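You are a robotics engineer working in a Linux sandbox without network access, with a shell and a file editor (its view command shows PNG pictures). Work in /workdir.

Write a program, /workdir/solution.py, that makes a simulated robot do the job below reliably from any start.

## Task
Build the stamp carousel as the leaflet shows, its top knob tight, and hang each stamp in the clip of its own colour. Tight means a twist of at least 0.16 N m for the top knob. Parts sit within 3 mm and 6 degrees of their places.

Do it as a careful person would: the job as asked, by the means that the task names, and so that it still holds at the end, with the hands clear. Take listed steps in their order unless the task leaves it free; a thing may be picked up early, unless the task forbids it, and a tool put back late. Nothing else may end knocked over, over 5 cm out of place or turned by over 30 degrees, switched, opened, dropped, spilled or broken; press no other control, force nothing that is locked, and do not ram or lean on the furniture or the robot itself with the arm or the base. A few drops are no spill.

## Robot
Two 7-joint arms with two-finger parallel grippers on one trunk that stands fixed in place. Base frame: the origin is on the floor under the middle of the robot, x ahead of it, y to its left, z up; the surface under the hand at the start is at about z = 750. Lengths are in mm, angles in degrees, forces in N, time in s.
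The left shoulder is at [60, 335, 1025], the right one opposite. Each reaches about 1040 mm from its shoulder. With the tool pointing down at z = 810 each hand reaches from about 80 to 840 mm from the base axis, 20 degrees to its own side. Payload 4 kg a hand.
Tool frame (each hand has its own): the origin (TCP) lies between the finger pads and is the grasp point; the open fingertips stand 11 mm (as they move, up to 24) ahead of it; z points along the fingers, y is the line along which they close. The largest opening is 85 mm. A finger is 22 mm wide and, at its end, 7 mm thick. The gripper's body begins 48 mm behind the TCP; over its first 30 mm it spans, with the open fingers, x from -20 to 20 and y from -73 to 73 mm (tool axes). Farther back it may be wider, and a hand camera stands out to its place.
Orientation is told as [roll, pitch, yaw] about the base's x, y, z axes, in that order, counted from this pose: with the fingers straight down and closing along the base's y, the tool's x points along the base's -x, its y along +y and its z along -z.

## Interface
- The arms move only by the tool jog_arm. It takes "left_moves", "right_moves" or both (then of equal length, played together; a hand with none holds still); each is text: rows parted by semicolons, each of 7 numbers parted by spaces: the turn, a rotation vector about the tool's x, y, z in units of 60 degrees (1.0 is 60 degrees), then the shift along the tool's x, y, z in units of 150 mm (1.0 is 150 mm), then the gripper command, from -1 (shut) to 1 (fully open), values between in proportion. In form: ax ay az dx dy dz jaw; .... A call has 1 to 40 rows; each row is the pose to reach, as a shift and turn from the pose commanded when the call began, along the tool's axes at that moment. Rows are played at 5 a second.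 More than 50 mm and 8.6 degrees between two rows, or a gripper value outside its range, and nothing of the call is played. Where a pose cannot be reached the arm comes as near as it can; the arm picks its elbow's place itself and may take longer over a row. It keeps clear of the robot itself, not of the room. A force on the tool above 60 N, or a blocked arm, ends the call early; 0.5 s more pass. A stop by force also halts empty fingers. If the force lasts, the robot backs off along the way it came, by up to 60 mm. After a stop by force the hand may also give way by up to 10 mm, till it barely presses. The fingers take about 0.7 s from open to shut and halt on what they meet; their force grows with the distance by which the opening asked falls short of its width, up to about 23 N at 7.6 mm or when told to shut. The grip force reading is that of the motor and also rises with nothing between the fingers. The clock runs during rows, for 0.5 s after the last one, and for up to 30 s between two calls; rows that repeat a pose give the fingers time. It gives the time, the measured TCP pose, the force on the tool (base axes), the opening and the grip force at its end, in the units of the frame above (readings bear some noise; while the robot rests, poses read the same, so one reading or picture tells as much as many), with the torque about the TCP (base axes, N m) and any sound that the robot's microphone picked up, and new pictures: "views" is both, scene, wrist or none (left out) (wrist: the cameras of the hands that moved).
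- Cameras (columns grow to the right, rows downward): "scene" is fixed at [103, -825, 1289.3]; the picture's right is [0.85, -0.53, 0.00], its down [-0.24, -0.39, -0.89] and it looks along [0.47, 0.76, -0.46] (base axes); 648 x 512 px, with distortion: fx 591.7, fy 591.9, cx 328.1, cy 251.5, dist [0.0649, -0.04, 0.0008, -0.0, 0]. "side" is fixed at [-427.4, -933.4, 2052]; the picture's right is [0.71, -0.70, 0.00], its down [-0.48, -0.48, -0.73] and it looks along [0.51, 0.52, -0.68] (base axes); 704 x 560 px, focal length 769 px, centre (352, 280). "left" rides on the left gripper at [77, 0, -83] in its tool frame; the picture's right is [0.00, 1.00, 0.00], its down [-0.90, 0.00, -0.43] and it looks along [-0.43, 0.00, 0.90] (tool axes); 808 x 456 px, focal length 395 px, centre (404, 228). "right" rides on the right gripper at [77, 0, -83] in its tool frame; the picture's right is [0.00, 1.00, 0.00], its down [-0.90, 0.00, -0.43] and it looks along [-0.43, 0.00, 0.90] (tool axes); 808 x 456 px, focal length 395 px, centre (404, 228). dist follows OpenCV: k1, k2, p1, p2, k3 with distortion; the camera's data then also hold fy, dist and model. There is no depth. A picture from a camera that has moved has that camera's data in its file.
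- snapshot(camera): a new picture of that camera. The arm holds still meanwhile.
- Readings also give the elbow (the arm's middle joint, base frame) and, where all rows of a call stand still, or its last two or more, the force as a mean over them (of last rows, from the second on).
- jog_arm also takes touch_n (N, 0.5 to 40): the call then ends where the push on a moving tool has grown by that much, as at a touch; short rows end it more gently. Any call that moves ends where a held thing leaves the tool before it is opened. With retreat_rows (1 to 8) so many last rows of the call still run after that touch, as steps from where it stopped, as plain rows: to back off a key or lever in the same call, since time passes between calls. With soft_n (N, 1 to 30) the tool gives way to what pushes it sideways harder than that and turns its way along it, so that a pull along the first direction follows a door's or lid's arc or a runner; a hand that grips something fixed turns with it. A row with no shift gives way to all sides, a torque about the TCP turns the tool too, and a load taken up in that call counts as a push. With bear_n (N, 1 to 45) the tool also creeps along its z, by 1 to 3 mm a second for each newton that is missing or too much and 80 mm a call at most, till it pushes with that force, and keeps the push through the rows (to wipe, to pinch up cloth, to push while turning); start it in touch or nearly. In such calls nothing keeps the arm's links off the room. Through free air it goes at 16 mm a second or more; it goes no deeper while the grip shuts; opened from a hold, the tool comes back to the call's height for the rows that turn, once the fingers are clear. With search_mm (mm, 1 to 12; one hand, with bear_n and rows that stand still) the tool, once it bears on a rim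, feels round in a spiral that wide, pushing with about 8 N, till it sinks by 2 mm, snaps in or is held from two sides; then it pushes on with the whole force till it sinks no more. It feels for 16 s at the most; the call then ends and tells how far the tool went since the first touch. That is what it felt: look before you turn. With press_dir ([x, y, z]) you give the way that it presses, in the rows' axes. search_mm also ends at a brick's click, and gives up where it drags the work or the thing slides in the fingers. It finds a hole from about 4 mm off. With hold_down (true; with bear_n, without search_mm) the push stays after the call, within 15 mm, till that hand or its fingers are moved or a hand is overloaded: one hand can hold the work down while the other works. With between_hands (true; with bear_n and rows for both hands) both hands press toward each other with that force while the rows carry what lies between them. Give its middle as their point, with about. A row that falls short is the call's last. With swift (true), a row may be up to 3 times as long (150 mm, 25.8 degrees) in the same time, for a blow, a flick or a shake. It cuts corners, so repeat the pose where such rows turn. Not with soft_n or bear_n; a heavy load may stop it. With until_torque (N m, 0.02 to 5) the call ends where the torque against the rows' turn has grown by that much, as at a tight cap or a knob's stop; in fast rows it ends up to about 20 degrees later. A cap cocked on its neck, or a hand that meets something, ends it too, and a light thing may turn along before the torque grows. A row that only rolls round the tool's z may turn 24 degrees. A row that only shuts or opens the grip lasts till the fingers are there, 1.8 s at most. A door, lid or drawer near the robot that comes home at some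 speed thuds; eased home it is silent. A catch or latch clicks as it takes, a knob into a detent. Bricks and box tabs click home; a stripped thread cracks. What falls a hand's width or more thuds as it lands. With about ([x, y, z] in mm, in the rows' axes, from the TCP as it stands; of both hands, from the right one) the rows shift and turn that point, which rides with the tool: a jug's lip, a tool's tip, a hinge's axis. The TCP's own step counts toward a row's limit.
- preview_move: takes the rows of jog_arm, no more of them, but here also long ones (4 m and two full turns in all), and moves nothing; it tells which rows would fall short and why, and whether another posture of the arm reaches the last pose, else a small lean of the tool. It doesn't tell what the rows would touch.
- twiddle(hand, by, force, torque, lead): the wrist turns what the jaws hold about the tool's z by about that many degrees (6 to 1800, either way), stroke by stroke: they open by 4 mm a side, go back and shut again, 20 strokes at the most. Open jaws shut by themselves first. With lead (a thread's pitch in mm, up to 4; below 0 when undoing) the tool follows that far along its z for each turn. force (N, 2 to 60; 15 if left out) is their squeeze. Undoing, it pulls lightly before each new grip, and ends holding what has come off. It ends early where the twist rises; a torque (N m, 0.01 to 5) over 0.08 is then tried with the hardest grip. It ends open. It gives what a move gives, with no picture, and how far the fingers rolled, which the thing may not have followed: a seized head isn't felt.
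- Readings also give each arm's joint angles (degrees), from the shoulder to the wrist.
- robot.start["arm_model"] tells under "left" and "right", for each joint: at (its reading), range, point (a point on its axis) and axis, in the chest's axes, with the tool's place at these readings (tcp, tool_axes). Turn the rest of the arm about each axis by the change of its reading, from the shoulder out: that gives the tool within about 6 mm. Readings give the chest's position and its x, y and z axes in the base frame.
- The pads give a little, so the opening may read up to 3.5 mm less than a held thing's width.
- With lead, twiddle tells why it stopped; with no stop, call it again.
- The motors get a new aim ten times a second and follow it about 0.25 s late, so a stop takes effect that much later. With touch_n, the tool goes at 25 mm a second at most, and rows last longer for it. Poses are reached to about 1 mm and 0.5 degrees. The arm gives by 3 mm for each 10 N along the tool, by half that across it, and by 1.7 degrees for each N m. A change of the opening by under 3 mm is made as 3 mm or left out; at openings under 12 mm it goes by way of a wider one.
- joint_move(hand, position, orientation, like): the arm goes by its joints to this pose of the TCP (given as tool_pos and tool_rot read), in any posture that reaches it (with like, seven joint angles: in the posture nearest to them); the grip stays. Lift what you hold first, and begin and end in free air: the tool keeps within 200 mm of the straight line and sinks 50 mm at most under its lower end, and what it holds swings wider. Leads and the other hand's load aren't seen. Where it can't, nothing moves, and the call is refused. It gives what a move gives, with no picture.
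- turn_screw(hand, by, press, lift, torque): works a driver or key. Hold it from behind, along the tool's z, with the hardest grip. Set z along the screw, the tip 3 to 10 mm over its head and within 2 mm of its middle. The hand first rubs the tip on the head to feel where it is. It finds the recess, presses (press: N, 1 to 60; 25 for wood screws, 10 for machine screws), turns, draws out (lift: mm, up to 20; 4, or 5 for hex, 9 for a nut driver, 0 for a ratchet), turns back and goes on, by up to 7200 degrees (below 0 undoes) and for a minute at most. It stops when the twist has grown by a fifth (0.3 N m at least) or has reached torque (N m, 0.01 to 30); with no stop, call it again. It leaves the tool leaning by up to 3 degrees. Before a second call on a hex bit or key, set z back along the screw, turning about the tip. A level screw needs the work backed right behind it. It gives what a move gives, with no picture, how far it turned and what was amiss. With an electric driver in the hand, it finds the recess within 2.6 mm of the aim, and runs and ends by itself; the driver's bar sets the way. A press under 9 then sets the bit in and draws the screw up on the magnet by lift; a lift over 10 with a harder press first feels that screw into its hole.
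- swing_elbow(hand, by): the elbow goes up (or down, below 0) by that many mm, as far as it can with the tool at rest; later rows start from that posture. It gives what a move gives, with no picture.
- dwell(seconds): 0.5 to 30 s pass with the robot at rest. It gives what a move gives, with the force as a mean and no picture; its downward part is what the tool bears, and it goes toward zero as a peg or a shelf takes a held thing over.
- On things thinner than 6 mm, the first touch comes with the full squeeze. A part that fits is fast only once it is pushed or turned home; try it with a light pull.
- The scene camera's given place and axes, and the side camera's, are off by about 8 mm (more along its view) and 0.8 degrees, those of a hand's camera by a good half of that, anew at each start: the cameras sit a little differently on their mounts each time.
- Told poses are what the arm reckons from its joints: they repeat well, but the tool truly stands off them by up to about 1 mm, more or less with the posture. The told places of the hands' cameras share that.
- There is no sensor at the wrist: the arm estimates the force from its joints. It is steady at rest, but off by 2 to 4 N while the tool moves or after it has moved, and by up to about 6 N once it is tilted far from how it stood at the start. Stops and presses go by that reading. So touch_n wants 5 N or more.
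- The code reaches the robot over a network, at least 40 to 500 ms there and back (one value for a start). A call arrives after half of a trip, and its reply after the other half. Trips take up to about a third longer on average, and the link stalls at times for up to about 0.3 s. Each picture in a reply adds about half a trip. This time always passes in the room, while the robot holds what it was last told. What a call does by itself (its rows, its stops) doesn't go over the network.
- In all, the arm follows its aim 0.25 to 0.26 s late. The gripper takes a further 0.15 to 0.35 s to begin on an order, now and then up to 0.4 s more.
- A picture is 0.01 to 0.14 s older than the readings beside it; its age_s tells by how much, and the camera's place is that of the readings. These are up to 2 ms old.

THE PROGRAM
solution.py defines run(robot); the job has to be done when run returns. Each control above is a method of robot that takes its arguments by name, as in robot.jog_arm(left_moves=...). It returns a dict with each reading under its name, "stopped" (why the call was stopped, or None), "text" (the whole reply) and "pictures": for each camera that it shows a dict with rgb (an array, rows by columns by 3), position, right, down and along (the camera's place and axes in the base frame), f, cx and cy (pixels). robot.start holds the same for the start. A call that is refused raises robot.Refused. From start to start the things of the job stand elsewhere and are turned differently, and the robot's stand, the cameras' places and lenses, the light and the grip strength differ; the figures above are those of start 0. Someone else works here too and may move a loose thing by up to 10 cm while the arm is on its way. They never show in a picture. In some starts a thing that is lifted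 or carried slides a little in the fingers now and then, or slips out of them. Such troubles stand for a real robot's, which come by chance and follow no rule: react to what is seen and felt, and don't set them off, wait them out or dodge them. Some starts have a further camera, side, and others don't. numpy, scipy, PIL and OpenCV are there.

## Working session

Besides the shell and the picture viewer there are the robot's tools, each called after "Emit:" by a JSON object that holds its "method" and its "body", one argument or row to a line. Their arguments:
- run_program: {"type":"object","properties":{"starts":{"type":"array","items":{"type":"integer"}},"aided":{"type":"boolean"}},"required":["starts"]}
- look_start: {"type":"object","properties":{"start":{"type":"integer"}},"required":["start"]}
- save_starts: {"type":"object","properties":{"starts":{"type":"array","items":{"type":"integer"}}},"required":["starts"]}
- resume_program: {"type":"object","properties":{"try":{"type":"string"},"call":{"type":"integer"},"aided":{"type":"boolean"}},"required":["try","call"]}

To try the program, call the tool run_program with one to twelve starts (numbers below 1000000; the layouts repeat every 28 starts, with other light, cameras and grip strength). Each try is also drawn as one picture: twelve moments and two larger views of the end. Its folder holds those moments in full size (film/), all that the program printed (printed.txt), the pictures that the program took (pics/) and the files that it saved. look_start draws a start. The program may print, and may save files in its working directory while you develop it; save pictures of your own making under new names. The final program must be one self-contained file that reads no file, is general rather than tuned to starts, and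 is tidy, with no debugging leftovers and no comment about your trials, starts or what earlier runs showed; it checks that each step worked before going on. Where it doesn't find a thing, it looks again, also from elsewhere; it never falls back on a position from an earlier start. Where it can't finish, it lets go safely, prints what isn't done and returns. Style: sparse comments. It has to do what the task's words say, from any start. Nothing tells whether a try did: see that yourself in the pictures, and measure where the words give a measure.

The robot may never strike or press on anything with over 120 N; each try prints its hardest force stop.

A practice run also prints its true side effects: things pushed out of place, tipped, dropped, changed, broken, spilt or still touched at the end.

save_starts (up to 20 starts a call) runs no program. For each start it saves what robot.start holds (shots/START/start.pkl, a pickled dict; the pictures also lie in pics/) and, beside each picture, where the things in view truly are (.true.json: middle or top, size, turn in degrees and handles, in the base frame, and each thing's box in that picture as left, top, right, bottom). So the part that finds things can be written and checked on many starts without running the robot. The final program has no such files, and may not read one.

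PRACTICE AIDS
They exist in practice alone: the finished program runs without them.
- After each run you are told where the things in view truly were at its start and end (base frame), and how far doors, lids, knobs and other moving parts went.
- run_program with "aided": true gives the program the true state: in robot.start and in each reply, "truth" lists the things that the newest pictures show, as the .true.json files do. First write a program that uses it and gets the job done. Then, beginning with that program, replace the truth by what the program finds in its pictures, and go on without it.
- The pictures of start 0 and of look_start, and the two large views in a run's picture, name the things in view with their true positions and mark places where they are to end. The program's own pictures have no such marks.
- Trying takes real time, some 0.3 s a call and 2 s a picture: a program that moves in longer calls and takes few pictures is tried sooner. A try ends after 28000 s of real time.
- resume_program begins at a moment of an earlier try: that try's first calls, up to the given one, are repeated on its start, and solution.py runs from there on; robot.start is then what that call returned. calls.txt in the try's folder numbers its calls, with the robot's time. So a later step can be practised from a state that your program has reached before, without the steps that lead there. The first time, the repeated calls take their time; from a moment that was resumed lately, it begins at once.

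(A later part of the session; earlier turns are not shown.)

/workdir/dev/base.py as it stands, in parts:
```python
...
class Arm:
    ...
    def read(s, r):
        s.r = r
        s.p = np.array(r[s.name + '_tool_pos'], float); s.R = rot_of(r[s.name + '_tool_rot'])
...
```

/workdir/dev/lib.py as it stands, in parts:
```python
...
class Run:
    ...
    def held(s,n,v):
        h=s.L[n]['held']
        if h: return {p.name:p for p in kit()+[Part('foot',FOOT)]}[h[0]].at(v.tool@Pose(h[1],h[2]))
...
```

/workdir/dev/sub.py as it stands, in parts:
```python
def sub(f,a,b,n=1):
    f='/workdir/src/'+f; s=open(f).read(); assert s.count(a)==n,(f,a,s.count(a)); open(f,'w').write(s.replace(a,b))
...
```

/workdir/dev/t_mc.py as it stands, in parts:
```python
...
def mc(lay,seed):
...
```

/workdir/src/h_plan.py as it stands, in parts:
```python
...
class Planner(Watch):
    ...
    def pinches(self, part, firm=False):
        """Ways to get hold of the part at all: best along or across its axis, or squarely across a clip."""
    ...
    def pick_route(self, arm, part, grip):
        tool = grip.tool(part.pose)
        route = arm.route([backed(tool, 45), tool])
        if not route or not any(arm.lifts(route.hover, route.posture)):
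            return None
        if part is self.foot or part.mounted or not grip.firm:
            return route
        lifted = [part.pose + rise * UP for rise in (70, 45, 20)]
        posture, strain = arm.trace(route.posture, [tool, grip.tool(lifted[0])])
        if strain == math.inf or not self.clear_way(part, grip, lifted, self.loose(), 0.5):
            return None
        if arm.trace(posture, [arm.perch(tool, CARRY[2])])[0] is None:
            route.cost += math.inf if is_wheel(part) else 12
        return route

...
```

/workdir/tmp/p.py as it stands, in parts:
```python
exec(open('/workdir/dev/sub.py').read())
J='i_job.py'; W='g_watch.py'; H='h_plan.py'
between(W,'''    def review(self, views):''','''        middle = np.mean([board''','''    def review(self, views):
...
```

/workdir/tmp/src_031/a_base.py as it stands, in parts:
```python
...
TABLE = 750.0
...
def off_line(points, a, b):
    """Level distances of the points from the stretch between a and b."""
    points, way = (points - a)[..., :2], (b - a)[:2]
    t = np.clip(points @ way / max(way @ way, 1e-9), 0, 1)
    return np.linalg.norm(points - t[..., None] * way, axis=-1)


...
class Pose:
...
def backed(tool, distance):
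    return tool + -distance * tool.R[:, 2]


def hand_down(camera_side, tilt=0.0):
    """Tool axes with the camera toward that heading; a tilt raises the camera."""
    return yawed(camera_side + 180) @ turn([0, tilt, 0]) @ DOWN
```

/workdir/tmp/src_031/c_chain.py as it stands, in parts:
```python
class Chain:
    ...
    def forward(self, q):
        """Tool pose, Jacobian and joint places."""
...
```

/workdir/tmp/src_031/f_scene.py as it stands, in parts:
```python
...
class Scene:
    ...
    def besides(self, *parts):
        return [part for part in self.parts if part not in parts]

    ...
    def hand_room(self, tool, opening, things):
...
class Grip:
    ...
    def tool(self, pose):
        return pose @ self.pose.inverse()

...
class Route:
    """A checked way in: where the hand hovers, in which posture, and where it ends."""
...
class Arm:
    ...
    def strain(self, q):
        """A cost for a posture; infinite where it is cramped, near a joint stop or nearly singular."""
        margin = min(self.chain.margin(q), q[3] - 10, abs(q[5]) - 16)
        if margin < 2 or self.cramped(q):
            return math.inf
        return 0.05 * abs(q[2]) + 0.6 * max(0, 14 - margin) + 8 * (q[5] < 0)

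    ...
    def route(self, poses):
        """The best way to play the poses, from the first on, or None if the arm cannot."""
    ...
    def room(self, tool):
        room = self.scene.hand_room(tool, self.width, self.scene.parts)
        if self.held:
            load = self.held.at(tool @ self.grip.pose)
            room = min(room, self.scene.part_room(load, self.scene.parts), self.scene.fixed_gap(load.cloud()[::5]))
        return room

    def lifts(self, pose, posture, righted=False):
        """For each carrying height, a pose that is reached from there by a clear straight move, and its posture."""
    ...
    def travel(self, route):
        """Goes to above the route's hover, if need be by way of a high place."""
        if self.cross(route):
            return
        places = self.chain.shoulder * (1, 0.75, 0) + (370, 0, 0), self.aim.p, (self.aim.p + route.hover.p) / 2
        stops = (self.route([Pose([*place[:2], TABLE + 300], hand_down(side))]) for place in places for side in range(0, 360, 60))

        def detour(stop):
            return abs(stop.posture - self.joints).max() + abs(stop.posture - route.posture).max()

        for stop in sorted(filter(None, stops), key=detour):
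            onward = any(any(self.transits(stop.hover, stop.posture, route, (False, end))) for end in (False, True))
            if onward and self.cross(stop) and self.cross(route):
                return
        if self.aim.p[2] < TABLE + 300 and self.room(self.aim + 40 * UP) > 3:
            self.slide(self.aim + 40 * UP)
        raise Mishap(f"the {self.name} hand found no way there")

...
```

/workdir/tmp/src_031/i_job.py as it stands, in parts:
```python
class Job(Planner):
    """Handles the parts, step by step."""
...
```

```bash
cd /workdir; for f in runs/0[12]*_start*/log.txt runs/03*/log.txt; do awk -v f=$f '/^== pick/{pk=$0; n=0; getline_t=""} /^#/{n++; last=$0} /^== /{step=$2} /slipped out/{print f, "|", substr(pk,9,40), "|", step, "|", substr(last,1,60)}' $f; done | sed 's/runs.//; s/.log.txt//' | cut -c1-170
```

```text
021_start31 | knob right lean 0 tilt 0 cam -126 [ 308. | approach | #444 829 r join [462.2  20.  975. ] miss [  16.1 -161.7  -28
021_start51 | red stamp left lean 0 tilt 0 cam -84 [56 | put_down | #231 498 l join [554.8 190.8 900.9] miss [7.6 4.  2.5] 19.0 
021_start51 | yellow stamp left lean 12 tilt 0 cam 19  | approach | #769 1571 l join [433.1 138.1 953.9] miss [ 49.8 126.2 -21.7
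021_start51 | yellow stamp left lean 0 tilt 0 cam 143  | hang | #815 1669 l jog_ to10 [432.  108.9 866.4] miss [-0.3 -0.  -0
021_start51 | knob right lean 0 tilt 0 cam 88 [ 416.2  | approach | #1212 2370 r join [431.6  43.7 994.1] miss [  5.2 -73.6 -55.
022_start29 | second sleeve left lean 0 tilt 0 cam 37  | approach | #176 356 l jog_ [ 508.4   21.4 1016.4] miss [ -47.1  125.4 -
023_start12 | first sleeve right lean 0 tilt 0 cam 25  | approach | #81 189 r jog_ [ 522.6  -34.8 1016.4] miss [-32.7  45.9 -40.
023_start12 | first sleeve right lean 0 tilt 0 cam -58 | approach | #144 304 r jog_ [ 522.2  -34.1 1016.4] miss [ -67.4 -107.9  
023_start12 | second sleeve right lean 90 tilt 58 cam  | put_down | #383 740 r jog_ [ 429.4 -251.4 1050. ] miss [ 0.4  1.7 -0.9]
023_start8 | first sleeve right lean 0 tilt 0 cam 100 | approach | #98 262 r jog_ [474.9   0.  997.5] miss [ 1.1 -2.9 -0.3] 0.8
023_start8 | first sleeve left lean 90 tilt 45 cam 81 | pick | #117 306 l jog_ [391.2 -26.3 846.3] miss [0.4 0.7 0.8] 0.1 F
026_start15 | green stamp left lean 0 tilt 0 cam 113   | approach | #263 636 l jog_ [524.   51.  953.9] miss [-28.5  86.6 -37.3]
026_start15 | second sleeve right lean 0 tilt 0 cam -2 | approach | #1001 3412 r jog_ [460.2 -15.3 997.7] miss [  29.  -207.3  -
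027_start15 | orange stamp right lean 91 tilt 45 cam 7 | pick | #600 1525 r jog_ [ 513.1 -347.   856.3] miss [-0.1 -0.2  0.2
027_start15 | orange stamp right lean 93 tilt 58 cam - | put_down | #626 1596 r jog_ [ 499.3 -408.7  890.2] miss [ 7.8 -4.9 10.8
027_start25 | knob right lean 0 tilt 0 cam 98  [ 499.5 | pick | #151 384 r jog_ [ 499.6 -342.1  866. ] miss [-0.4  0.1  0.5]
027_start27 | pink stamp right lean 0 tilt 0 cam 75  [ | approach | #540 1256 r jog_ [ 503.6   79.4 1069.6] miss [   9.3 -314.2 
027_start27 | purple stamp right lean 0 tilt 0 cam -91 | approach | #681 1557 r jog_ [ 584.6   30.2 1014.6] miss [ -34.4 -231.8 
027_start27 | teal stamp right lean 92 tilt 90 cam 23  | put_down | #770 1703 r jog_ [ 494.8 -267.   872.3] miss [87.8 25.7  3.7
027_start51 | small wheel right lean 0 tilt 0 cam 109  | approach | #325 616 r jog_ [430.2  45.3 985.8] miss [ 104.9 -184.3  -75
027_start51 | knob right lean 93 tilt 58 cam 170  [ 44 | pick | #490 936 r jog_ [ 432.9 -119.2  851.6] miss [  0.1   0.1 -44
027_start51 | purple stamp left lean 91 tilt 58 cam 12 | put_down | #754 1569 l jog_ [503.2 222.6 888.5] miss [-25.    5.4  29.9
029_start38 | purple stamp right lean 0 tilt 0 cam 175 | approach | #343 880 r jog_ [ 391.8  -17.3 1014.5] miss [  22.4 -172.1  
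029_start41 | first sleeve left lean 0 tilt 0 cam 1  [ | approach | #67 171 l jog_ [ 430.2   20.1 1016.4] miss [ 4.   9.5 -8.7] 
029_start49 | second sleeve right lean 90 tilt 45 cam  | pick | #289 724 r jog_ [ 434.9 -396.5  853.9] miss [-0.4  0.1  0.8]
029_start49 | second sleeve right lean 90 tilt -58 cam | put_down | #311 786 r jog_ [ 390.8 -453.5  890.1] miss [-22.2  63.2  -5
029_start54 | second sleeve left lean 90 tilt -58 cam  | pick | #226 534 l jog_ [ 341.9 -141.3  850.2] miss [0.1 0.  0.2] 0.
029_start54 | second sleeve left lean 90 tilt 90 cam 1 | put_down | #263 652 l jog_ [ 480.6  238.1 1038.1] miss [-112.1 -314.6 -
029_start54 | pink stamp right lean 0 tilt 0 cam 74  [ | approach | #390 1108 r jog_ [ 482.5  110.8 1014.6] miss [  13.9 -338.  
030_start63 | green stamp left lean 0 tilt 0 cam 64  [ | approach | #283 527 l jog_ [333.  -11.3 953.9] miss [131.4 158.3 -33. ]
030_start63 | second sleeve left lean 0 tilt 0 cam 100 | approach | #421 760 l jog_ [475.8  68.6 959.7] miss [ 5.5 18.5 -8.3] 17
030_start66 | blue stamp left lean 88 tilt -58 cam 88  | put_down | #264 667 l jog_ [488.3 175.4 898.3] miss [ 32.8 -23.2 -55.5]
030_start76 | red stamp left lean 0 tilt 0 cam -136  [ | approach | #208 440 l jog_ [592.8 -72.4 910.9] miss [-205.1   59.2  104
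030_start76 | yellow stamp right lean 86 tilt 45 cam - | pick | #265 571 r jog_ [300.7 115.  849.6] miss [-0.  -0.   0.2] 0.
```

```bash
cd /workdir; export OMP_NUM_THREADS=1 OPENBLAS_NUM_THREADS=1; cat dev/t_drop.py; cat > tmp/q.py <<'E'
import sys
src=open('/workdir/dev/t_mc.py').read().split("if __name__=='__main__':\n    for seed")[0]
exec(src)
def drag(self,part):
    P=self.pinches(part); w=lambda *a: sys.stderr.write(' '.join(map(str,a))+'\n')
    for c,g in P[:30]:
        t=g.tool(part.pose)
        for a in self.arms:
          for b in 45,80:
            r=a.route([backed(t,b),t])
            w('%.1f'%c,t.R[:,2],a.name,b,bool(r),r and any(a.lifts(r.hover,r.posture)),a.width,a.room(backed(t,b)))
    os._exit(0)
Job.drag=drag
mc(6,12)
E
timeout 400 python tmp/q.py 2>&1 | cut -c1-600
```

```text
import sys, copy, io, contextlib
src=open('/workdir/dev/dry.py').read().replace("if __name__=='__main__':","if 0:")
exec(src)
def rig(job,rb,out):
    _pick=job.pick
    def pick(part,route,grip):
        rb.gw=grip.width; out.append('%s%s/%s%s t%.0f'%('' if grip.firm else 'DRAG ',part.name[:4],route.arm.name[0],'' if lean(part.pose.R)<5 else ' L%.0f'%lean(part.pose.R),grip.tilt())); return _pick(part,route,grip)
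    job.pick=pick
    def hold(arm,view): arm.held.pose=arm.tool@arm.grip.pose; return True
    job.check_hold=hold; job.check_carousel=lambda v:True; job.doubted=lambda v,p:[]; job.find_carousel=lambda:[]
    def seated(part,views):
        if part in job.scene.parts: part.mounted=True
        return part.mounted
    job.seen_seated=seated
    def hunt():
        for p in job.missing(): job.scene.parts.append(p)
    job.hunt=hunt
    _rel=job.release
    def release(arm,back=45):
        p=_rel(arm,back)
        if is_wheel(p) and 45<lean(p.pose.R)<90: p.pose=stood_up(p.pose,p.pose.p); ground(job,p)
        return p
    job.release=release
def ground(job,part):
    pts=part.cloud(); z=TABLE-pts[:,2].min()
    for dz in np.arange(0,30,.5):
        q=pts+(z+dz)*UP
        if min(o.shape.gap(o.pose.local(q)).min() for o in job.scene.boards+[job.foot])>-.3: break
    part.pose=part.pose+(z+dz)*UP
def dropped(job,part,rng,lo,hi):
    for _ in range(200):
        r=rng.uniform(lo,hi); a=rng.uniform(0,360); h=rng.uniform(0,360)
        if part.shape is KNOB: l,s=rng.choice([0,68,68,68,180]),0
        elif part.shape is TUBE: l,s=90,0
        elif is_wheel(part): l,s=rng.choice([0,180,180]),0
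        elif part.shape is LARGE_STAMP: l,s=93,rng.choice([90,270])
        else: l,s=89,rng.choice([0,90,180,270])
        R=yawed(h)@turn([0,l,0])@yawed(s); part.pose=Pose(job.foot.pose.p+r*toward(a)-R@part.shape.centre,R); ground(job,part)
        if lo<0:
            x,_,z=part.cloud().T; part.pose=part.pose+np.array([job.scene.back+hi-(x-.75*(z-TABLE)).max(),rng.uniform(-300,300),0]); ground(job,part); job.scene.parts.remove(part); job.scene.add(part); r,a=part.centre[:2]; h+=a
        if job.scene.part_room(part,[o for o in job.scene.besides(part,job.foot)])>.5 and part.centre[2]<TABLE+36: return r,a,h
lay=int(sys.argv[1]); rng=np.random.default_rng(lay); N=int(sys.argv[3]); lo,hi=map(float,sys.argv[4:6])
for name in sys.argv[2].split(','):
  for k in range(N):
    rb=Fake(lay); job=Job(rb); rb.bind(job); P,B=load_found(lay)
    job.scene.set_boards(B); job.foot.pose=[p for p in P if p.name=='foot'][0].pose; job.scene.parts=[job.foot]
    for p in P:
        if p.name!='foot': job.parts[p.name].pose=p.pose; job.scene.parts.append(job.parts[p.name])
    job.choose_site(); job.foot.pose=Pose(job.site)
    order=['first sleeve','large wheel']+[c+' stamp' for c in LARGE_COLOURS]+['second sleeve','small wheel','knob']+[c+' stamp' for c in SMALL_COLOURS]
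    name=[o for o in order if o.startswith(name)][0]; part=job.parts[name]
    for o in order[:order.index(name)]:
        p=job.parts[o]; p.pose=job.seat(p); p.mounted=True
        if o=='large wheel': p.pose=Pose(p.pose.p,yawed(rng.uniform(0,360)))
        if o=='small wheel': p.pose=Pose(p.pose.p,job.parts['large wheel'].pose.R@yawed(45))
    job.forget([p for p in job.in_the_way(job.site) if p is not part]); job.vain_hunts={p:1 for p in job.missing()}
    for p in job.missing(): job.parts.pop(p.name) if not is_wheel(p) else None
    r,a,h=dropped(job,part,rng,lo,hi); out=[]; rig(job,rb,out); t=time.time(); l=lean(part.pose.R); z=part.centre[2]-TABLE
    f=io.StringIO()
    with contextlib.redirect_stdout(f):
        try: ok=job.mount(part)
        except Trouble as e: ok=str(e)
    print(lay,name[:6],'r%.0f a%.0f axis%.0f L%.0f z%.0f'%(r,a,wrap(h-a),l,z),'OK ' if ok is True else 'FAIL %s'%ok,'%.0fs'%(time.time()-t),', '.join(out),'|',set(f.getvalue().split('\n'))-{''} or '',flush=True)
15.2 [-0.22  0.84 -0.5 ] left 45 False None 34.0 16.14238688811039
15.2 [-0.22  0.84 -0.5 ] left 80 False None 34.0 28.610416979518103
15.2 [-0.22  0.84 -0.5 ] right 45 True False 34.0 16.14238688811039
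15.2 [-0.22  0.84 -0.5 ] right 80 True True 34.0 28.610416979518103
19.3 [ 0.61  0.61 -0.5 ] left 45 False None 34.0 17.79150477025592
19.3 [ 0.61  0.61 -0.5 ] left 80 False None 34.0 21.763186729941648
19.3 [ 0.61  0.61 -0.5 ] right 45 False None 34.0 17.79150477025592
19.3 [ 0.61  0.61 -0.5 ] right 80 False None 34.0 21.763186729941648
20.4 [ 0.    0.87 -0.5 ] left 45 False None 34.0 11.883348089699624
20.4 [ 0.    0.87 -0.5 ] left 80 False None 34.0 16.737743420659633
20.4 [ 0.    0.87 -0.5 ] right 45 True False 34.0 11.883348089699624
20.4 [ 0.    0.87 -0.5 ] right 80 True True 34.0 16.737743420659633
20.8 [ 0.43  0.75 -0.5 ] left 45 False None 34.0 11.415342319348202
20.8 [ 0.43  0.75 -0.5 ] left 80 False None 34.0 23.188452829680095
20.8 [ 0.43  0.75 -0.5 ] right 45 False None 34.0 11.415342319348202
20.8 [ 0.43  0.75 -0.5 ] right 80 False None 34.0 23.188452829680095
```

```bash
cd /workdir; export OMP_NUM_THREADS=1 OPENBLAS_NUM_THREADS=1; cat > tmp/e.py <<'E'
exec(open('dev/sub.py').read())
sub('h_plan.py','''        route = arm.route([backed(tool, 45), tool])
        if not route or not any(arm.lifts(route.hover, route.posture)):
            return None
''','''        # From under a wheel the hand must back out farther before it can rise.
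        for back in 45, 65, 85:
            route = arm.route([backed(tool, back), tool])
            if not route or self.scene.hand_room(route.hover, grip.opening, self.scene.besides(part)) < 2.5:
                return None
            if any(arm.lifts(route.hover, route.posture)):
                break
        else:
            return None
''')
E
sed -i 's/try: ok=job.mount(part)/job.vain_hunts[part]=0; _mr=job.make_room; cnt=[0]\n        def mr(p):\n            try: _mr(p)\n            except Mishap:\n                cnt[0]+=1\n                if cnt[0]>=2: raise Trouble("stuck")\n                raise\n        job.make_room=mr\n        try: ok=job.mount(part)/' dev/t_drop.py
(timeout 560 python dev/t_drop.py 3 red,blue,pink,purple 6 35 80 > tmp/o1.txt 2>&1 & sleep 8; python tmp/e.py; timeout 550 python dev/t_drop.py 3 red,blue,pink,purple 6 35 80 > tmp/o2.txt 2>&1; wait); cut -c1-170 tmp/o1.txt; echo;  cut -c1-170 tmp/o2.txt
```

```text
3 red st r46 a288 axis-79 L93 z25 OK  11s DRAG red /r L93 t-42, red /l L93 t-58, red /l t0 | 
3 red st r57 a58 axis-153 L93 z27 OK  12s DRAG red /l L93 t138, red /r L93 t-58, red /l t0 | 
3 red st r53 a186 axis-31 L93 z24 OK  13s DRAG red /r L93 t-48, red /r L93 t58, red /l t0 | 
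3 red st r78 a102 axis131 L93 z22 OK  12s DRAG red /l L93 t118, red /l L93 t-45, red /l t0 | 
3 red st r48 a1 axis-10 L93 z24 OK  12s DRAG red /l L93 t-68, red /l L93 t90, red /l L90 t58, red /l t0 | 
3 red st r75 a211 axis-41 L93 z21 OK  15s DRAG red /r L93 t-68, red /r L93 t58, red /l t0 | 
3 blue s r65 a335 axis99 L93 z22 FAIL stuck 21s  | {'there is no way to take the blue stamp'}
3 blue s r48 a267 axis-7 L93 z24 FAIL stuck 22s  | {'there is no way to take the blue stamp'}
3 blue s r65 a246 axis49 L93 z23 OK  18s DRAG blue/r L93 t-70, blue/r L93 t-45, blue/r t0 | 
3 blue s r69 a316 axis81 L93 z21 OK  12s DRAG blue/r L93 t139, blue/l L93 t-58, blue/l t0 | 
3 blue s r57 a53 axis-161 L93 z27 OK  12s DRAG blue/l L93 t118, blue/r L93 t-58, blue/l t0 | 
3 blue s r74 a99 axis103 L93 z19 OK  25s DRAG blue/l L93 t143, blue/l L93 t-125, blue/l L90 t58, blue/l t0 | 
3 pink s r69 a204 axis127 L89 z21 FAIL stuck 35s  | {'there is no way to take the pink stamp'}
3 pink s r43 a347 axis-123 L89 z25 FAIL stuck 23s  | {'there is no way to take the pink stamp'}
3 pink s r67 a77 axis119 L89 z21 FAIL stuck 24s  | {'there is no way to take the pink stamp'}
3 pink s r65 a241 axis-53 L89 z25 FAIL stuck 30s  | {'there is no way to take the pink stamp'}
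3 pink s r57 a45 axis128 L89 z23 FAIL stuck 25s  | {'there is no way to take the pink stamp'}
3 pink s r70 a142 axis-135 L89 z21 OK  22s DRAG pink/l L89 t134, pink/l L89 t-90, pink/l L90 t45, pink/l t0 | 
3 purple r68 a140 axis-3 L89 z24 OK  18s DRAG purp/l L89 t-44, purp/l L89 t58, purp/l t0 | 
3 purple r39 a197 axis135 L89 z25 FAIL stuck 29s  | {'there is no way to take the purple stamp'}
3 purple r72 a295 axis156 L89 z22 FAIL stuck 34s  | {'there is no way to take the purple stamp'}
3 purple r63 a210 axis-172 L89 z23 OK  19s DRAG purp/r L89 t149, purp/l L89 t-90, purp/r L90 t-45, purp/l t0 | 
3 purple r42 a101 axis22 L89 z28 FAIL stuck 27s  | {'there is no way to take the purple stamp'}
3 purple r65 a318 axis41 L89 z25 FAIL stuck 28s  | {'there is no way to take the purple stamp'}

3 red st r46 a288 axis-79 L93 z25 OK  12s DRAG red /r L93 t-42, red /l L93 t-58, red /l t0 | 
3 red st r57 a58 axis-153 L93 z27 OK  12s DRAG red /l L93 t138, red /r L93 t-58, red /l t0 | 
3 red st r53 a186 axis-31 L93 z24 OK  14s DRAG red /r L93 t-48, red /r L93 t58, red /l t0 | 
3 red st r78 a102 axis131 L93 z22 OK  11s DRAG red /l L93 t118, red /l L93 t-45, red /l t0 | 
3 red st r48 a1 axis-10 L93 z24 OK  12s DRAG red /l L93 t-68, red /l L93 t90, red /l L90 t58, red /l t0 | 
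3 red st r75 a211 axis-41 L93 z21 OK  16s DRAG red /r L93 t-68, red /r L93 t58, red /l t0 | 
3 blue s r65 a335 axis99 L93 z22 FAIL stuck 21s  | {'there is no way to take the blue stamp'}
3 blue s r48 a267 axis-7 L93 z24 FAIL stuck 22s  | {'there is no way to take the blue stamp'}
3 blue s r65 a246 axis49 L93 z23 OK  18s DRAG blue/r L93 t-70, blue/r L93 t-45, blue/r t0 | 
3 blue s r69 a316 axis81 L93 z21 OK  12s DRAG blue/r L93 t139, blue/l L93 t-58, blue/l t0 | 
3 blue s r57 a53 axis-161 L93 z27 OK  12s DRAG blue/l L93 t118, blue/r L93 t-58, blue/l t0 | 
3 blue s r74 a99 axis103 L93 z19 OK  25s DRAG blue/l L93 t143, blue/l L93 t-125, blue/l L90 t58, blue/l t0 | 
3 pink s r69 a204 axis127 L89 z21 FAIL stuck 35s  | {'there is no way to take the pink stamp'}
3 pink s r43 a347 axis-123 L89 z25 FAIL stuck 24s  | {'there is no way to take the pink stamp'}
3 pink s r67 a77 axis119 L89 z21 FAIL stuck 24s  | {'there is no way to take the pink stamp'}
3 pink s r65 a241 axis-53 L89 z25 FAIL stuck 31s  | {'there is no way to take the pink stamp'}
3 pink s r57 a45 axis128 L89 z23 FAIL stuck 25s  | {'there is no way to take the pink stamp'}
3 pink s r70 a142 axis-135 L89 z21 OK  21s DRAG pink/l L89 t134, pink/l L89 t-90, pink/l L90 t45, pink/l t0 | 
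3 purple r68 a140 axis-3 L89 z24 OK  18s DRAG purp/l L89 t-44, purp/l L89 t58, purp/l t0 | 
3 purple r39 a197 axis135 L89 z25 FAIL stuck 29s  | {'there is no way to take the purple stamp'}
3 purple r72 a295 axis156 L89 z22 FAIL stuck 33s  | {'there is no way to take the purple stamp'}
3 purple r63 a210 axis-172 L89 z23 OK  19s DRAG purp/r L89 t149, purp/l L89 t-90, purp/r L90 t-45, purp/l t0 | 
3 purple r42 a101 axis22 L89 z28 FAIL stuck 27s  | {'there is no way to take the purple stamp'}
3 purple r65 a318 axis41 L89 z25 FAIL stuck 27s  | {'there is no way to take the purple stamp'}
```

```bash
cd /workdir; export OMP_NUM_THREADS=1 OPENBLAS_NUM_THREADS=1; cat > tmp/q.py <<'E'
import sys
src=open('/workdir/dev/t_mc.py').read().split("if __name__=='__main__':\n    for seed")[0]
exec(src)
w=lambda *a: sys.stderr.write(' '.join(map(str,a))+'\n')
N=[0]
def travel(self,route,_f=Arm.travel):
    a=self.aim; q=self.joints
    try: _f(self,route)
    except Mishap:
        w('FAIL',self.held and self.held.name,a.p,a.R[:,2],q,'->',route.hover.p,route.hover.R[:,2],route.posture)
        for r in False,True:
            w(' from',r,[(p.p.round(),) for p,_ in self.lifts(a,q,r)],' to',[(p.p.round(),) for p,_ in self.lifts(route.hover,route.posture,r)])
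        self.aim,now=a,self.aim
        for rr in (0,0),(1,0),(1,1),(0,1):
          for (up,start),(over,end) in itertools.product(self.lifts(a,q,rr[0]),self.lifts(route.hover,route.posture,rr[1])):
            tools = [self.chain.forward(q)[0] for q in np.linspace(start, end, int(abs(end - start).max() / 5) + 2)]
            places, low = np.array([tool.p for tool in tools]), min(up.p[2], over.p[2])
            w('   ',rr,up.p[2].round(),over.p[2].round(),'sink %.0f off %.0f room %.0f'%(low-places[:,2].min(),off_line(places, up.p, over.p).max(),min(self.room(t) for t in tools)))
        self.aim=now
        N[0]+=1
        if N[0]>int(sys.argv[3]): os._exit(0)
        raise
Arm.travel=travel
mc(int(sys.argv[1]),int(sys.argv[2]))
E
(timeout 400 python tmp/q.py 10 11 2 > tmp/o1.txt 2>&1 & timeout 400 python tmp/q.py 5 11 0 > tmp/o2.txt 2>&1; wait); cut -c1-330 tmp/o1.txt tmp/o2.txt
```

```text
FAIL None [596.7  292.16 859.02] [-0. -0. -1.] [ 3.83 41.09 -0.03 82.41 -0.11 56.59 -5.92] -> [460.   -15.   966.37] [ 0.  0. -1.] [40.68 33.22  0.04 75.5  -0.03 71.26 94.38]
 from False [(array([597., 292., 865.]),), (array([597., 292., 908.]),), (array([597., 292., 978.]),), (array([ 597.,  292., 1033.]),)]  to [(array([460., -15., 966.]),), (array([460., -15., 966.]),), (array([460., -15., 978.]),), (array([ 460.,  -15., 1033.]),)]
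 from True [(array([597., 292., 865.]),), (array([597., 292., 908.]),), (array([597., 292., 978.]),), (array([ 597.,  292., 1033.]),)]  to [(array([460., -15., 966.]),), (array([460., -15., 966.]),), (array([460., -15., 978.]),), (array([ 460.,  -15., 1033.]),)]
    (0, 0) 865.0 966.0 sink -0 off 30 room 26
    (0, 0) 865.0 966.0 sink -0 off 30 room 26
    (0, 0) 865.0 978.0 sink -0 off 30 room 30
    (0, 0) 865.0 1033.0 sink -0 off 35 room 30
    (0, 0) 908.0 966.0 sink 0 off 28 room 28
    (0, 0) 908.0 966.0 sink 0 off 28 room 28
    (0, 0) 908.0 978.0 sink 0 off 28 room 30
    (0, 0) 908.0 1033.0 sink 0 off 31 room 30
    (0, 0) 978.0 966.0 sink 0 off 27 room 30
    (0, 0) 978.0 966.0 sink 0 off 27 room 30
    (0, 0) 978.0 978.0 sink -0 off 27 room 30
    (0, 0) 978.0 1033.0 sink 0 off 28 room 30
    (0, 0) 1033.0 966.0 sink 0 off 29 room 30
    (0, 0) 1033.0 966.0 sink 0 off 29 room 30
    (0, 0) 1033.0 978.0 sink -0 off 28 room 30
    (0, 0) 1033.0 1033.0 sink 0 off 27 room 30
    (1, 0) 865.0 966.0 sink -0 off 30 room 26
    (1, 0) 865.0 966.0 sink -0 off 30 room 26
    (1, 0) 865.0 978.0 sink -0 off 30 room 30
    (1, 0) 865.0 1033.0 sink -0 off 35 room 30
    (1, 0) 908.0 966.0 sink 0 off 28 room 28
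    (1, 0) 908.0 966.0 sink 0 off 28 room 28
    (1, 0) 908.0 978.0 sink 0 off 28 room 30
    (1, 0) 908.0 1033.0 sink 0 off 31 room 30
    (1, 0) 978.0 966.0 sink 0 off 27 room 30
    (1, 0) 978.0 966.0 sink 0 off 27 room 30
    (1, 0) 978.0 978.0 sink 0 off 27 room 30
    (1, 0) 978.0 1033.0 sink 0 off 28 room 30
    (1, 0) 1033.0 966.0 sink 0 off 29 room 30
    (1, 0) 1033.0 966.0 sink 0 off 29 room 30
    (1, 0) 1033.0 978.0 sink -0 off 28 room 30
    (1, 0) 1033.0 1033.0 sink 0 off 27 room 30
    (1, 1) 865.0 966.0 sink -0 off 30 room 26
    (1, 1) 865.0 966.0 sink -0 off 30 room 26
    (1, 1) 865.0 978.0 sink -0 off 30 room 30
    (1, 1) 865.0 1033.0 sink -0 off 35 room 30
    (1, 1) 908.0 966.0 sink 0 off 28 room 28
    (1, 1) 908.0 966.0 sink 0 off 28 room 28
    (1, 1) 908.0 978.0 sink 0 off 28 room 30
    (1, 1) 908.0 1033.0 sink 0 off 31 room 30
    (1, 1) 978.0 966.0 sink 0 off 27 room 30
    (1, 1) 978.0 966.0 sink 0 off 27 room 30
    (1, 1) 978.0 978.0 sink 0 off 27 room 30
    (1, 1) 978.0 1033.0 sink 0 off 28 room 30
    (1, 1) 1033.0 966.0 sink 0 off 29 room 30
    (1, 1) 1033.0 966.0 sink 0 off 29 room 30
    (1, 1) 1033.0 978.0 sink -0 off 28 room 30
    (1, 1) 1033.0 1033.0 sink 0 off 27 room 30
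    (0, 1) 865.0 966.0 sink -0 off 30 room 26
    (0, 1) 865.0 966.0 sink -0 off 30 room 26
    (0, 1) 865.0 978.0 sink -0 off 30 room 30
    (0, 1) 865.0 1033.0 sink -0 off 35 room 30
    (0, 1) 908.0 966.0 sink 0 off 28 room 28
    (0, 1) 908.0 966.0 sink 0 off 28 room 28
    (0, 1) 908.0 978.0 sink 0 off 28 room 30
    (0, 1) 908.0 1033.0 sink 0 off 31 room 30
    (0, 1) 978.0 966.0 sink 0 off 27 room 30
    (0, 1) 978.0 966.0 sink 0 off 27 room 30
    (0, 1) 978.0 978.0 sink -0 off 27 room 30
    (0, 1) 978.0 1033.0 sink 0 off 28 room 30
    (0, 1) 1033.0 966.0 sink 0 off 29 room 30
    (0, 1) 1033.0 966.0 sink 0 off 29 room 30
    (0, 1) 1033.0 978.0 sink -0 off 28 room 30
    (0, 1) 1033.0 1033.0 sink 0 off 27 room 30
FAIL large wheel [396.8  111.41 847.66] [ 0.68  0.18 -0.71] [ 67.5   33.97   2.91 133.82 -92.95 -42.62  17.54] -> [578.06 255.13 924.11] [ 0.72  0.53 -0.45] [ 38.51  38.23  -0.27 119.44  92.84  59.62  25.21]
 from False [(array([397., 111., 870.]),), (array([397., 111., 913.]),), (array([397., 111., 983.]),), (array([ 397.,  111., 1038.]),)]  to [(array([578., 255., 972.]),), (array([ 578.,  255., 1015.]),), (array([ 578.,  255., 1085.]),), (array([ 578.,  255., 1140.]),)]
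 from True [(array([397., 111., 952.]),)]  to [(array([578., 255., 952.]),), (array([578., 255., 995.]),), (array([ 578.,  255., 1065.]),), (array([ 578.,  255., 1120.]),)]
    (0, 0) 870.0 972.0 sink 75 off 169 room -77
    (0, 0) 870.0 1015.0 sink 49 off 178 room -47
    (0, 0) 870.0 1085.0 sink 5 off 195 room -8
    (0, 0) 870.0 1140.0 sink 1 off 211 room -4
    (0, 0) 913.0 972.0 sink 97 off 186 room -61
    (0, 0) 913.0 1015.0 sink 68 off 194 room -30
    (0, 0) 913.0 1085.0 sink 18 off 211 room -1
    (0, 0) 913.0 1140.0 sink -0 off 227 room -3
    (0, 0) 983.0 972.0 sink 129 off 217 room -41
    (0, 0) 983.0 1015.0 sink 107 off 223 room -9
    (0, 0) 983.0 1085.0 sink 51 off 237 room -4
    (0, 0) 983.0 1140.0 sink 5 off 250 room 4
    (0, 0) 1038.0 972.0 sink 112 off 240 room -28
    (0, 0) 1038.0 1015.0 sink 120 off 245 room -2
    (0, 0) 1038.0 1085.0 sink 83 off 254 room -3
    (0, 0) 1038.0 1140.0 sink 33 off 264 room 6
    (1, 0) 952.0 972.0 sink 109 off 228 room -40
    (1, 0) 952.0 1015.0 sink 72 off 235 room -8
    (1, 0) 952.0 1085.0 sink 8 off 247 room -3
    (1, 0) 952.0 1140.0 sink -0 off 259 room -0
    (1, 1) 952.0 952.0 sink -0 off 295 room 30
    (1, 1) 952.0 995.0 sink -0 off 304 room 30
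    (1, 1) 952.0 1065.0 sink -0 off 321 room 30
    (1, 1) 952.0 1120.0 sink -0 off 336 room 30
    (0, 1) 870.0 952.0 sink 15 off 231 room -15
    (0, 1) 870.0 995.0 sink 12 off 246 room -13
    (0, 1) 870.0 1065.0 sink 9 off 273 room -10
    (0, 1) 870.0 1120.0 sink 8 off 300 room -3
    (0, 1) 913.0 952.0 sink 3 off 250 room -2
    (0, 1) 913.0 995.0 sink 2 off 263 room -4
    (0, 1) 913.0 1065.0 sink 1 off 290 room -4
    (0, 1) 913.0 1120.0 sink 1 off 315 room -2
    (0, 1) 983.0 952.0 sink 1 off 277 room 9
    (0, 1) 983.0 995.0 sink -0 off 289 room 13
    (0, 1) 983.0 1065.0 sink -0 off 310 room 30
    (0, 1) 983.0 1120.0 sink -0 off 332 room 30
    (0, 1) 1038.0 952.0 sink -0 off 295 room 23
    (0, 1) 1038.0 995.0 sink -0 off 303 room 30
    (0, 1) 1038.0 1065.0 sink 0 off 321 room 30
    (0, 1) 1038.0 1120.0 sink 0 off 338 room 30
FAIL large wheel [396.8  111.41 887.66] [ 0.68  0.18 -0.71] [  67.32   26.84    2.59  132.35 -101.73  -44.14   29.88] -> [576.81 240.62 924.11] [ 0.73  0.51 -0.45] [ 40.02  38.28  -0.27 119.28  92.87  59.58  25.33]
 from False [(array([397., 111., 888.]),), (array([397., 111., 913.]),), (array([397., 111., 983.]),), (array([ 397.,  111., 1038.]),)]  to [(array([577., 241., 972.]),), (array([ 577.,  241., 1015.]),), (array([ 577.,  241., 1085.]),), (array([ 577.,  241., 1140.]),)]
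 from True []  to [(array([577., 241., 952.]),), (array([577., 241., 995.]),), (array([ 577.,  241., 1065.]),), (array([ 577.,  241., 1120.]),)]
    (0, 0) 888.0 972.0 sink 84 off 180 room -70
    (0, 0) 888.0 1015.0 sink 56 off 188 room -40
    (0, 0) 888.0 1085.0 sink 10 off 205 room -3
    (0, 0) 888.0 1140.0 sink -0 off 221 room -3
    (0, 0) 913.0 972.0 sink 97 off 190 room -61
    (0, 0) 913.0 1015.0 sink 68 off 198 room -30
    (0, 0) 913.0 1085.0 sink 18 off 215 room -1
    (0, 0) 913.0 1140.0 sink -0 off 231 room -3
    (0, 0) 983.0 972.0 sink 129 off 220 room -41
    (0, 0) 983.0 1015.0 sink 107 off 227 room -7
    (0, 0) 983.0 1085.0 sink 50 off 241 room -3
    (0, 0) 983.0 1140.0 sink 4 off 254 room -2
    (0, 0) 1038.0 972.0 sink 112 off 244 room -27
    (0, 0) 1038.0 1015.0 sink 120 off 248 room -0
    (0, 0) 1038.0 1085.0 sink 82 off 258 room 2
    (0, 0) 1038.0 1140.0 sink 33 off 268 room 11
    (0, 1) 888.0 952.0 sink 10 off 243 room -10
    (0, 1) 888.0 995.0 sink 8 off 257 room -6
    (0, 1) 888.0 1065.0 sink 5 off 284 room -3
    (0, 1) 888.0 1120.0 sink 4 off 311 room -2
    (0, 1) 913.0 952.0 sink 4 off 253 room -3
    (0, 1) 913.0 995.0 sink 2 off 267 room -4
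    (0, 1) 913.0 1065.0 sink 1 off 294 room -4
    (0, 1) 913.0 1120.0 sink 1 off 319 room -4
    (0, 1) 983.0 952.0 sink 1 off 281 room 3
    (0, 1) 983.0 995.0 sink -0 off 292 room 15
    (0, 1) 983.0 1065.0 sink -0 off 314 room 30
    (0, 1) 983.0 1120.0 sink -0 off 336 room 30
    (0, 1) 1038.0 952.0 sink -0 off 298 room 18
    (0, 1) 1038.0 995.0 sink -0 off 307 room 28
    (0, 1) 1038.0 1065.0 sink 0 off 324 room 30
    (0, 1) 1038.0 1120.0 sink 0 off 342 room 30
FAIL red stamp [224.29  13.77 850.68] [ 0.2   0.46 -0.86] [ 64.17  40.67 -20.24  99.37  29.26  72.42  13.83] -> [268.98 -42.47 841.19] [-0.19 -0.83 -0.53] [ 22.99  45.56  -0.47 136.    78.49 -57.96   1.88]
 from False [(array([224.,  14., 873.]),), (array([224.,  14., 916.]),), (array([224.,  14., 986.]),), (array([ 224.,   14., 1041.]),)]  to [(array([269., -42., 898.]),), (array([269., -42., 941.]),), (array([ 269.,  -42., 1011.]),), (array([ 269.,  -42., 1066.]),)]
 from True [(array([224.,  14., 895.]),), (array([224.,  14., 938.]),), (array([ 224.,   14., 1008.]),), (array([ 224.,   14., 1063.]),)]  to [(array([269., -42., 895.]),), (array([269., -42., 938.]),)]
    (0, 0) 873.0 898.0 sink 74 off 114 room -13
    (0, 0) 873.0 941.0 sink 40 off 134 room -6
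    (0, 0) 873.0 1011.0 sink 14 off 170 room -8
    (0, 0) 873.0 1066.0 sink 6 off 195 room -3
    (0, 0) 916.0 898.0 sink 81 off 130 room -6
    (0, 0) 916.0 941.0 sink 55 off 150 room -8
    (0, 0) 916.0 1011.0 sink 19 off 183 room 3
    (0, 0) 916.0 1066.0 sink 9 off 206 room 15
    (0, 0) 986.0 898.0 sink 61 off 159 room -12
    (0, 0) 986.0 941.0 sink 50 off 178 room -4
    (0, 0) 986.0 1011.0 sink 29 off 207 room 0
    (0, 0) 986.0 1066.0 sink 15 off 227 room 24
    (0, 0) 1041.0 898.0 sink 50 off 184 room -14
    (0, 0) 1041.0 941.0 sink 37 off 202 room -3
    (0, 0) 1041.0 1011.0 sink 12 off 229 room 30
    (0, 0) 1041.0 1066.0 sink 19 off 245 room 30
    (1, 0) 895.0 898.0 sink 35 off 109 room -11
    (1, 0) 895.0 941.0 sink 11 off 122 room -10
    (1, 0) 895.0 1011.0 sink 1 off 146 room 8
    (1, 0) 895.0 1066.0 sink -0 off 164 room 16
    (1, 0) 938.0 898.0 sink 25 off 134 room -10
    (1, 0) 938.0 941.0 sink 21 off 147 room -3
    (1, 0) 938.0 1011.0 sink 3 off 168 room -2
    (1, 0) 938.0 1066.0 sink -0 off 183 room 16
    (1, 0) 1008.0 898.0 sink 17 off 175 room -12
    (1, 0) 1008.0 941.0 sink 10 off 187 room 6
    (1, 0) 1008.0 1011.0 sink 10 off 204 room 30
    (1, 0) 1008.0 1066.0 sink 3 off 216 room 30
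    (1, 0) 1063.0 898.0 sink 15 off 205 room -13
    (1, 0) 1063.0 941.0 sink 8 off 216 room 13
    (1, 0) 1063.0 1011.0 sink 0 off 232 room 30
    (1, 0) 1063.0 1066.0 sink 6 off 240 room 30
    (1, 1) 895.0 895.0 sink 1 off 197 room 26
    (1, 1) 895.0 938.0 sink -0 off 213 room 30
    (1, 1) 938.0 895.0 sink -0 off 212 room 30
    (1, 1) 938.0 938.0 sink -0 off 225 room 30
    (1, 1) 1008.0 895.0 sink -0 off 237 room 30
    (1, 1) 1008.0 938.0 sink -0 off 245 room 30
    (1, 1) 1063.0 895.0 sink -0 off 258 room 30
    (1, 1) 1063.0 938.0 sink -0 off 261 room 30
    (0, 1) 873.0 895.0 sink 5 off 257 room 19
    (0, 1) 873.0 938.0 sink 4 off 276 room 24
    (0, 1) 916.0 895.0 sink 0 off 267 room 30
    (0, 1) 916.0 938.0 sink 4 off 284 room 30
    (0, 1) 986.0 895.0 sink -0 off 284 room 30
    (0, 1) 986.0 938.0 sink -0 off 297 room 30
    (0, 1) 1041.0 895.0 sink -0 off 297 room 30
    (0, 1) 1041.0 938.0 sink -0 off 307 room 30
```

```bash
cd /workdir; export OMP_NUM_THREADS=1 OPENBLAS_NUM_THREADS=1; cat > tmp/e.py <<'E'
exec(open('dev/sub.py').read())
sub('f_scene.py','''        """Goes to above the route's hover, if need be by way of a high place."""
''','''        """Goes to above the route's hover, if need be by way of a high place or of a posture in between."""
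''')
sub('f_scene.py','''        stops = (self.route([Pose([*place[:2], TABLE + 300], hand_down(side))]) for place in places for side in range(0, 360, 60))

        def detour(stop):
            return abs(stop.posture - self.joints).max() + abs(stop.posture - route.posture).max()

        for stop in sorted(filter(None, stops), key=detour):
''','''        stops = (self.route([Pose([*place[:2], TABLE + 300], hand_down(side))]) for place in places for side in range(0, 360, 60))
        between = np.linspace(self.joints, route.posture, 9)[[4, 3, 5, 2, 6, 1, 7]]
        between = [Route(self, self.chain.forward(q)[0], q, None, 0) for q in between if self.strain(q) < math.inf]

        def detour(stop):
            return abs(stop.posture - self.joints).max() + abs(stop.posture - route.posture).max()

        for stop in sorted(filter(None, stops), key=detour) + between:
''')
E
python tmp/e.py; sed -i 's/for rr in (0,0),(1,0),(1,1),(0,1):/for rr in ():/' tmp/q.py; (timeout 400 python tmp/q.py 10 11 5 > tmp/o1.txt 2>&1 & timeout 400 python tmp/q.py 5 11 3 > tmp/o2.txt 2>&1; wait); cut -c1-430 tmp/o1.txt tmp/o2.txt
```

```text
FAIL None [596.7  292.16 859.02] [-0. -0. -1.] [ 3.83 41.09 -0.03 82.41 -0.11 56.59 -5.92] -> [460.   -15.   966.37] [ 0.  0. -1.] [40.68 33.22  0.04 75.5  -0.03 71.26 94.38]
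 from False [(array([597., 292., 865.]),), (array([597., 292., 908.]),), (array([597., 292., 978.]),), (array([ 597.,  292., 1033.]),)]  to [(array([460., -15., 966.]),), (array([460., -15., 966.]),), (array([460., -15., 978.]),), (array([ 460.,  -15., 1033.]),)]
 from True [(array([597., 292., 865.]),), (array([597., 292., 908.]),), (array([597., 292., 978.]),), (array([ 597.,  292., 1033.]),)]  to [(array([460., -15., 966.]),), (array([460., -15., 966.]),), (array([460., -15., 978.]),), (array([ 460.,  -15., 1033.]),)]
FAIL None [475.1  164.39 896.92] [ 0. -0. -1.] [ 21.56  27.89  -0.03  99.37   0.01  52.73 -60.04] -> [370.17   9.07 892.92] [ 0.  0. -1.] [ 45.72  28.13  -0.13  99.84   0.08  52.01 -30.87]
 from False [(array([475., 164., 897.]),), (array([475., 164., 908.]),), (array([475., 164., 978.]),), (array([ 475.,  164., 1033.]),)]  to [(array([370.,   9., 893.]),), (array([370.,   9., 908.]),), (array([370.,   9., 978.]),), (array([ 370.,    9., 1033.]),)]
 from True [(array([475., 164., 897.]),), (array([475., 164., 908.]),), (array([475., 164., 978.]),), (array([ 475.,  164., 1033.]),)]  to [(array([370.,   9., 893.]),), (array([370.,   9., 908.]),), (array([370.,   9., 978.]),), (array([ 370.,    9., 1033.]),)]
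10 11 32s ok 24 ('blue', 4)  
5 11 22s ok 19 ('yell', 2)  
```

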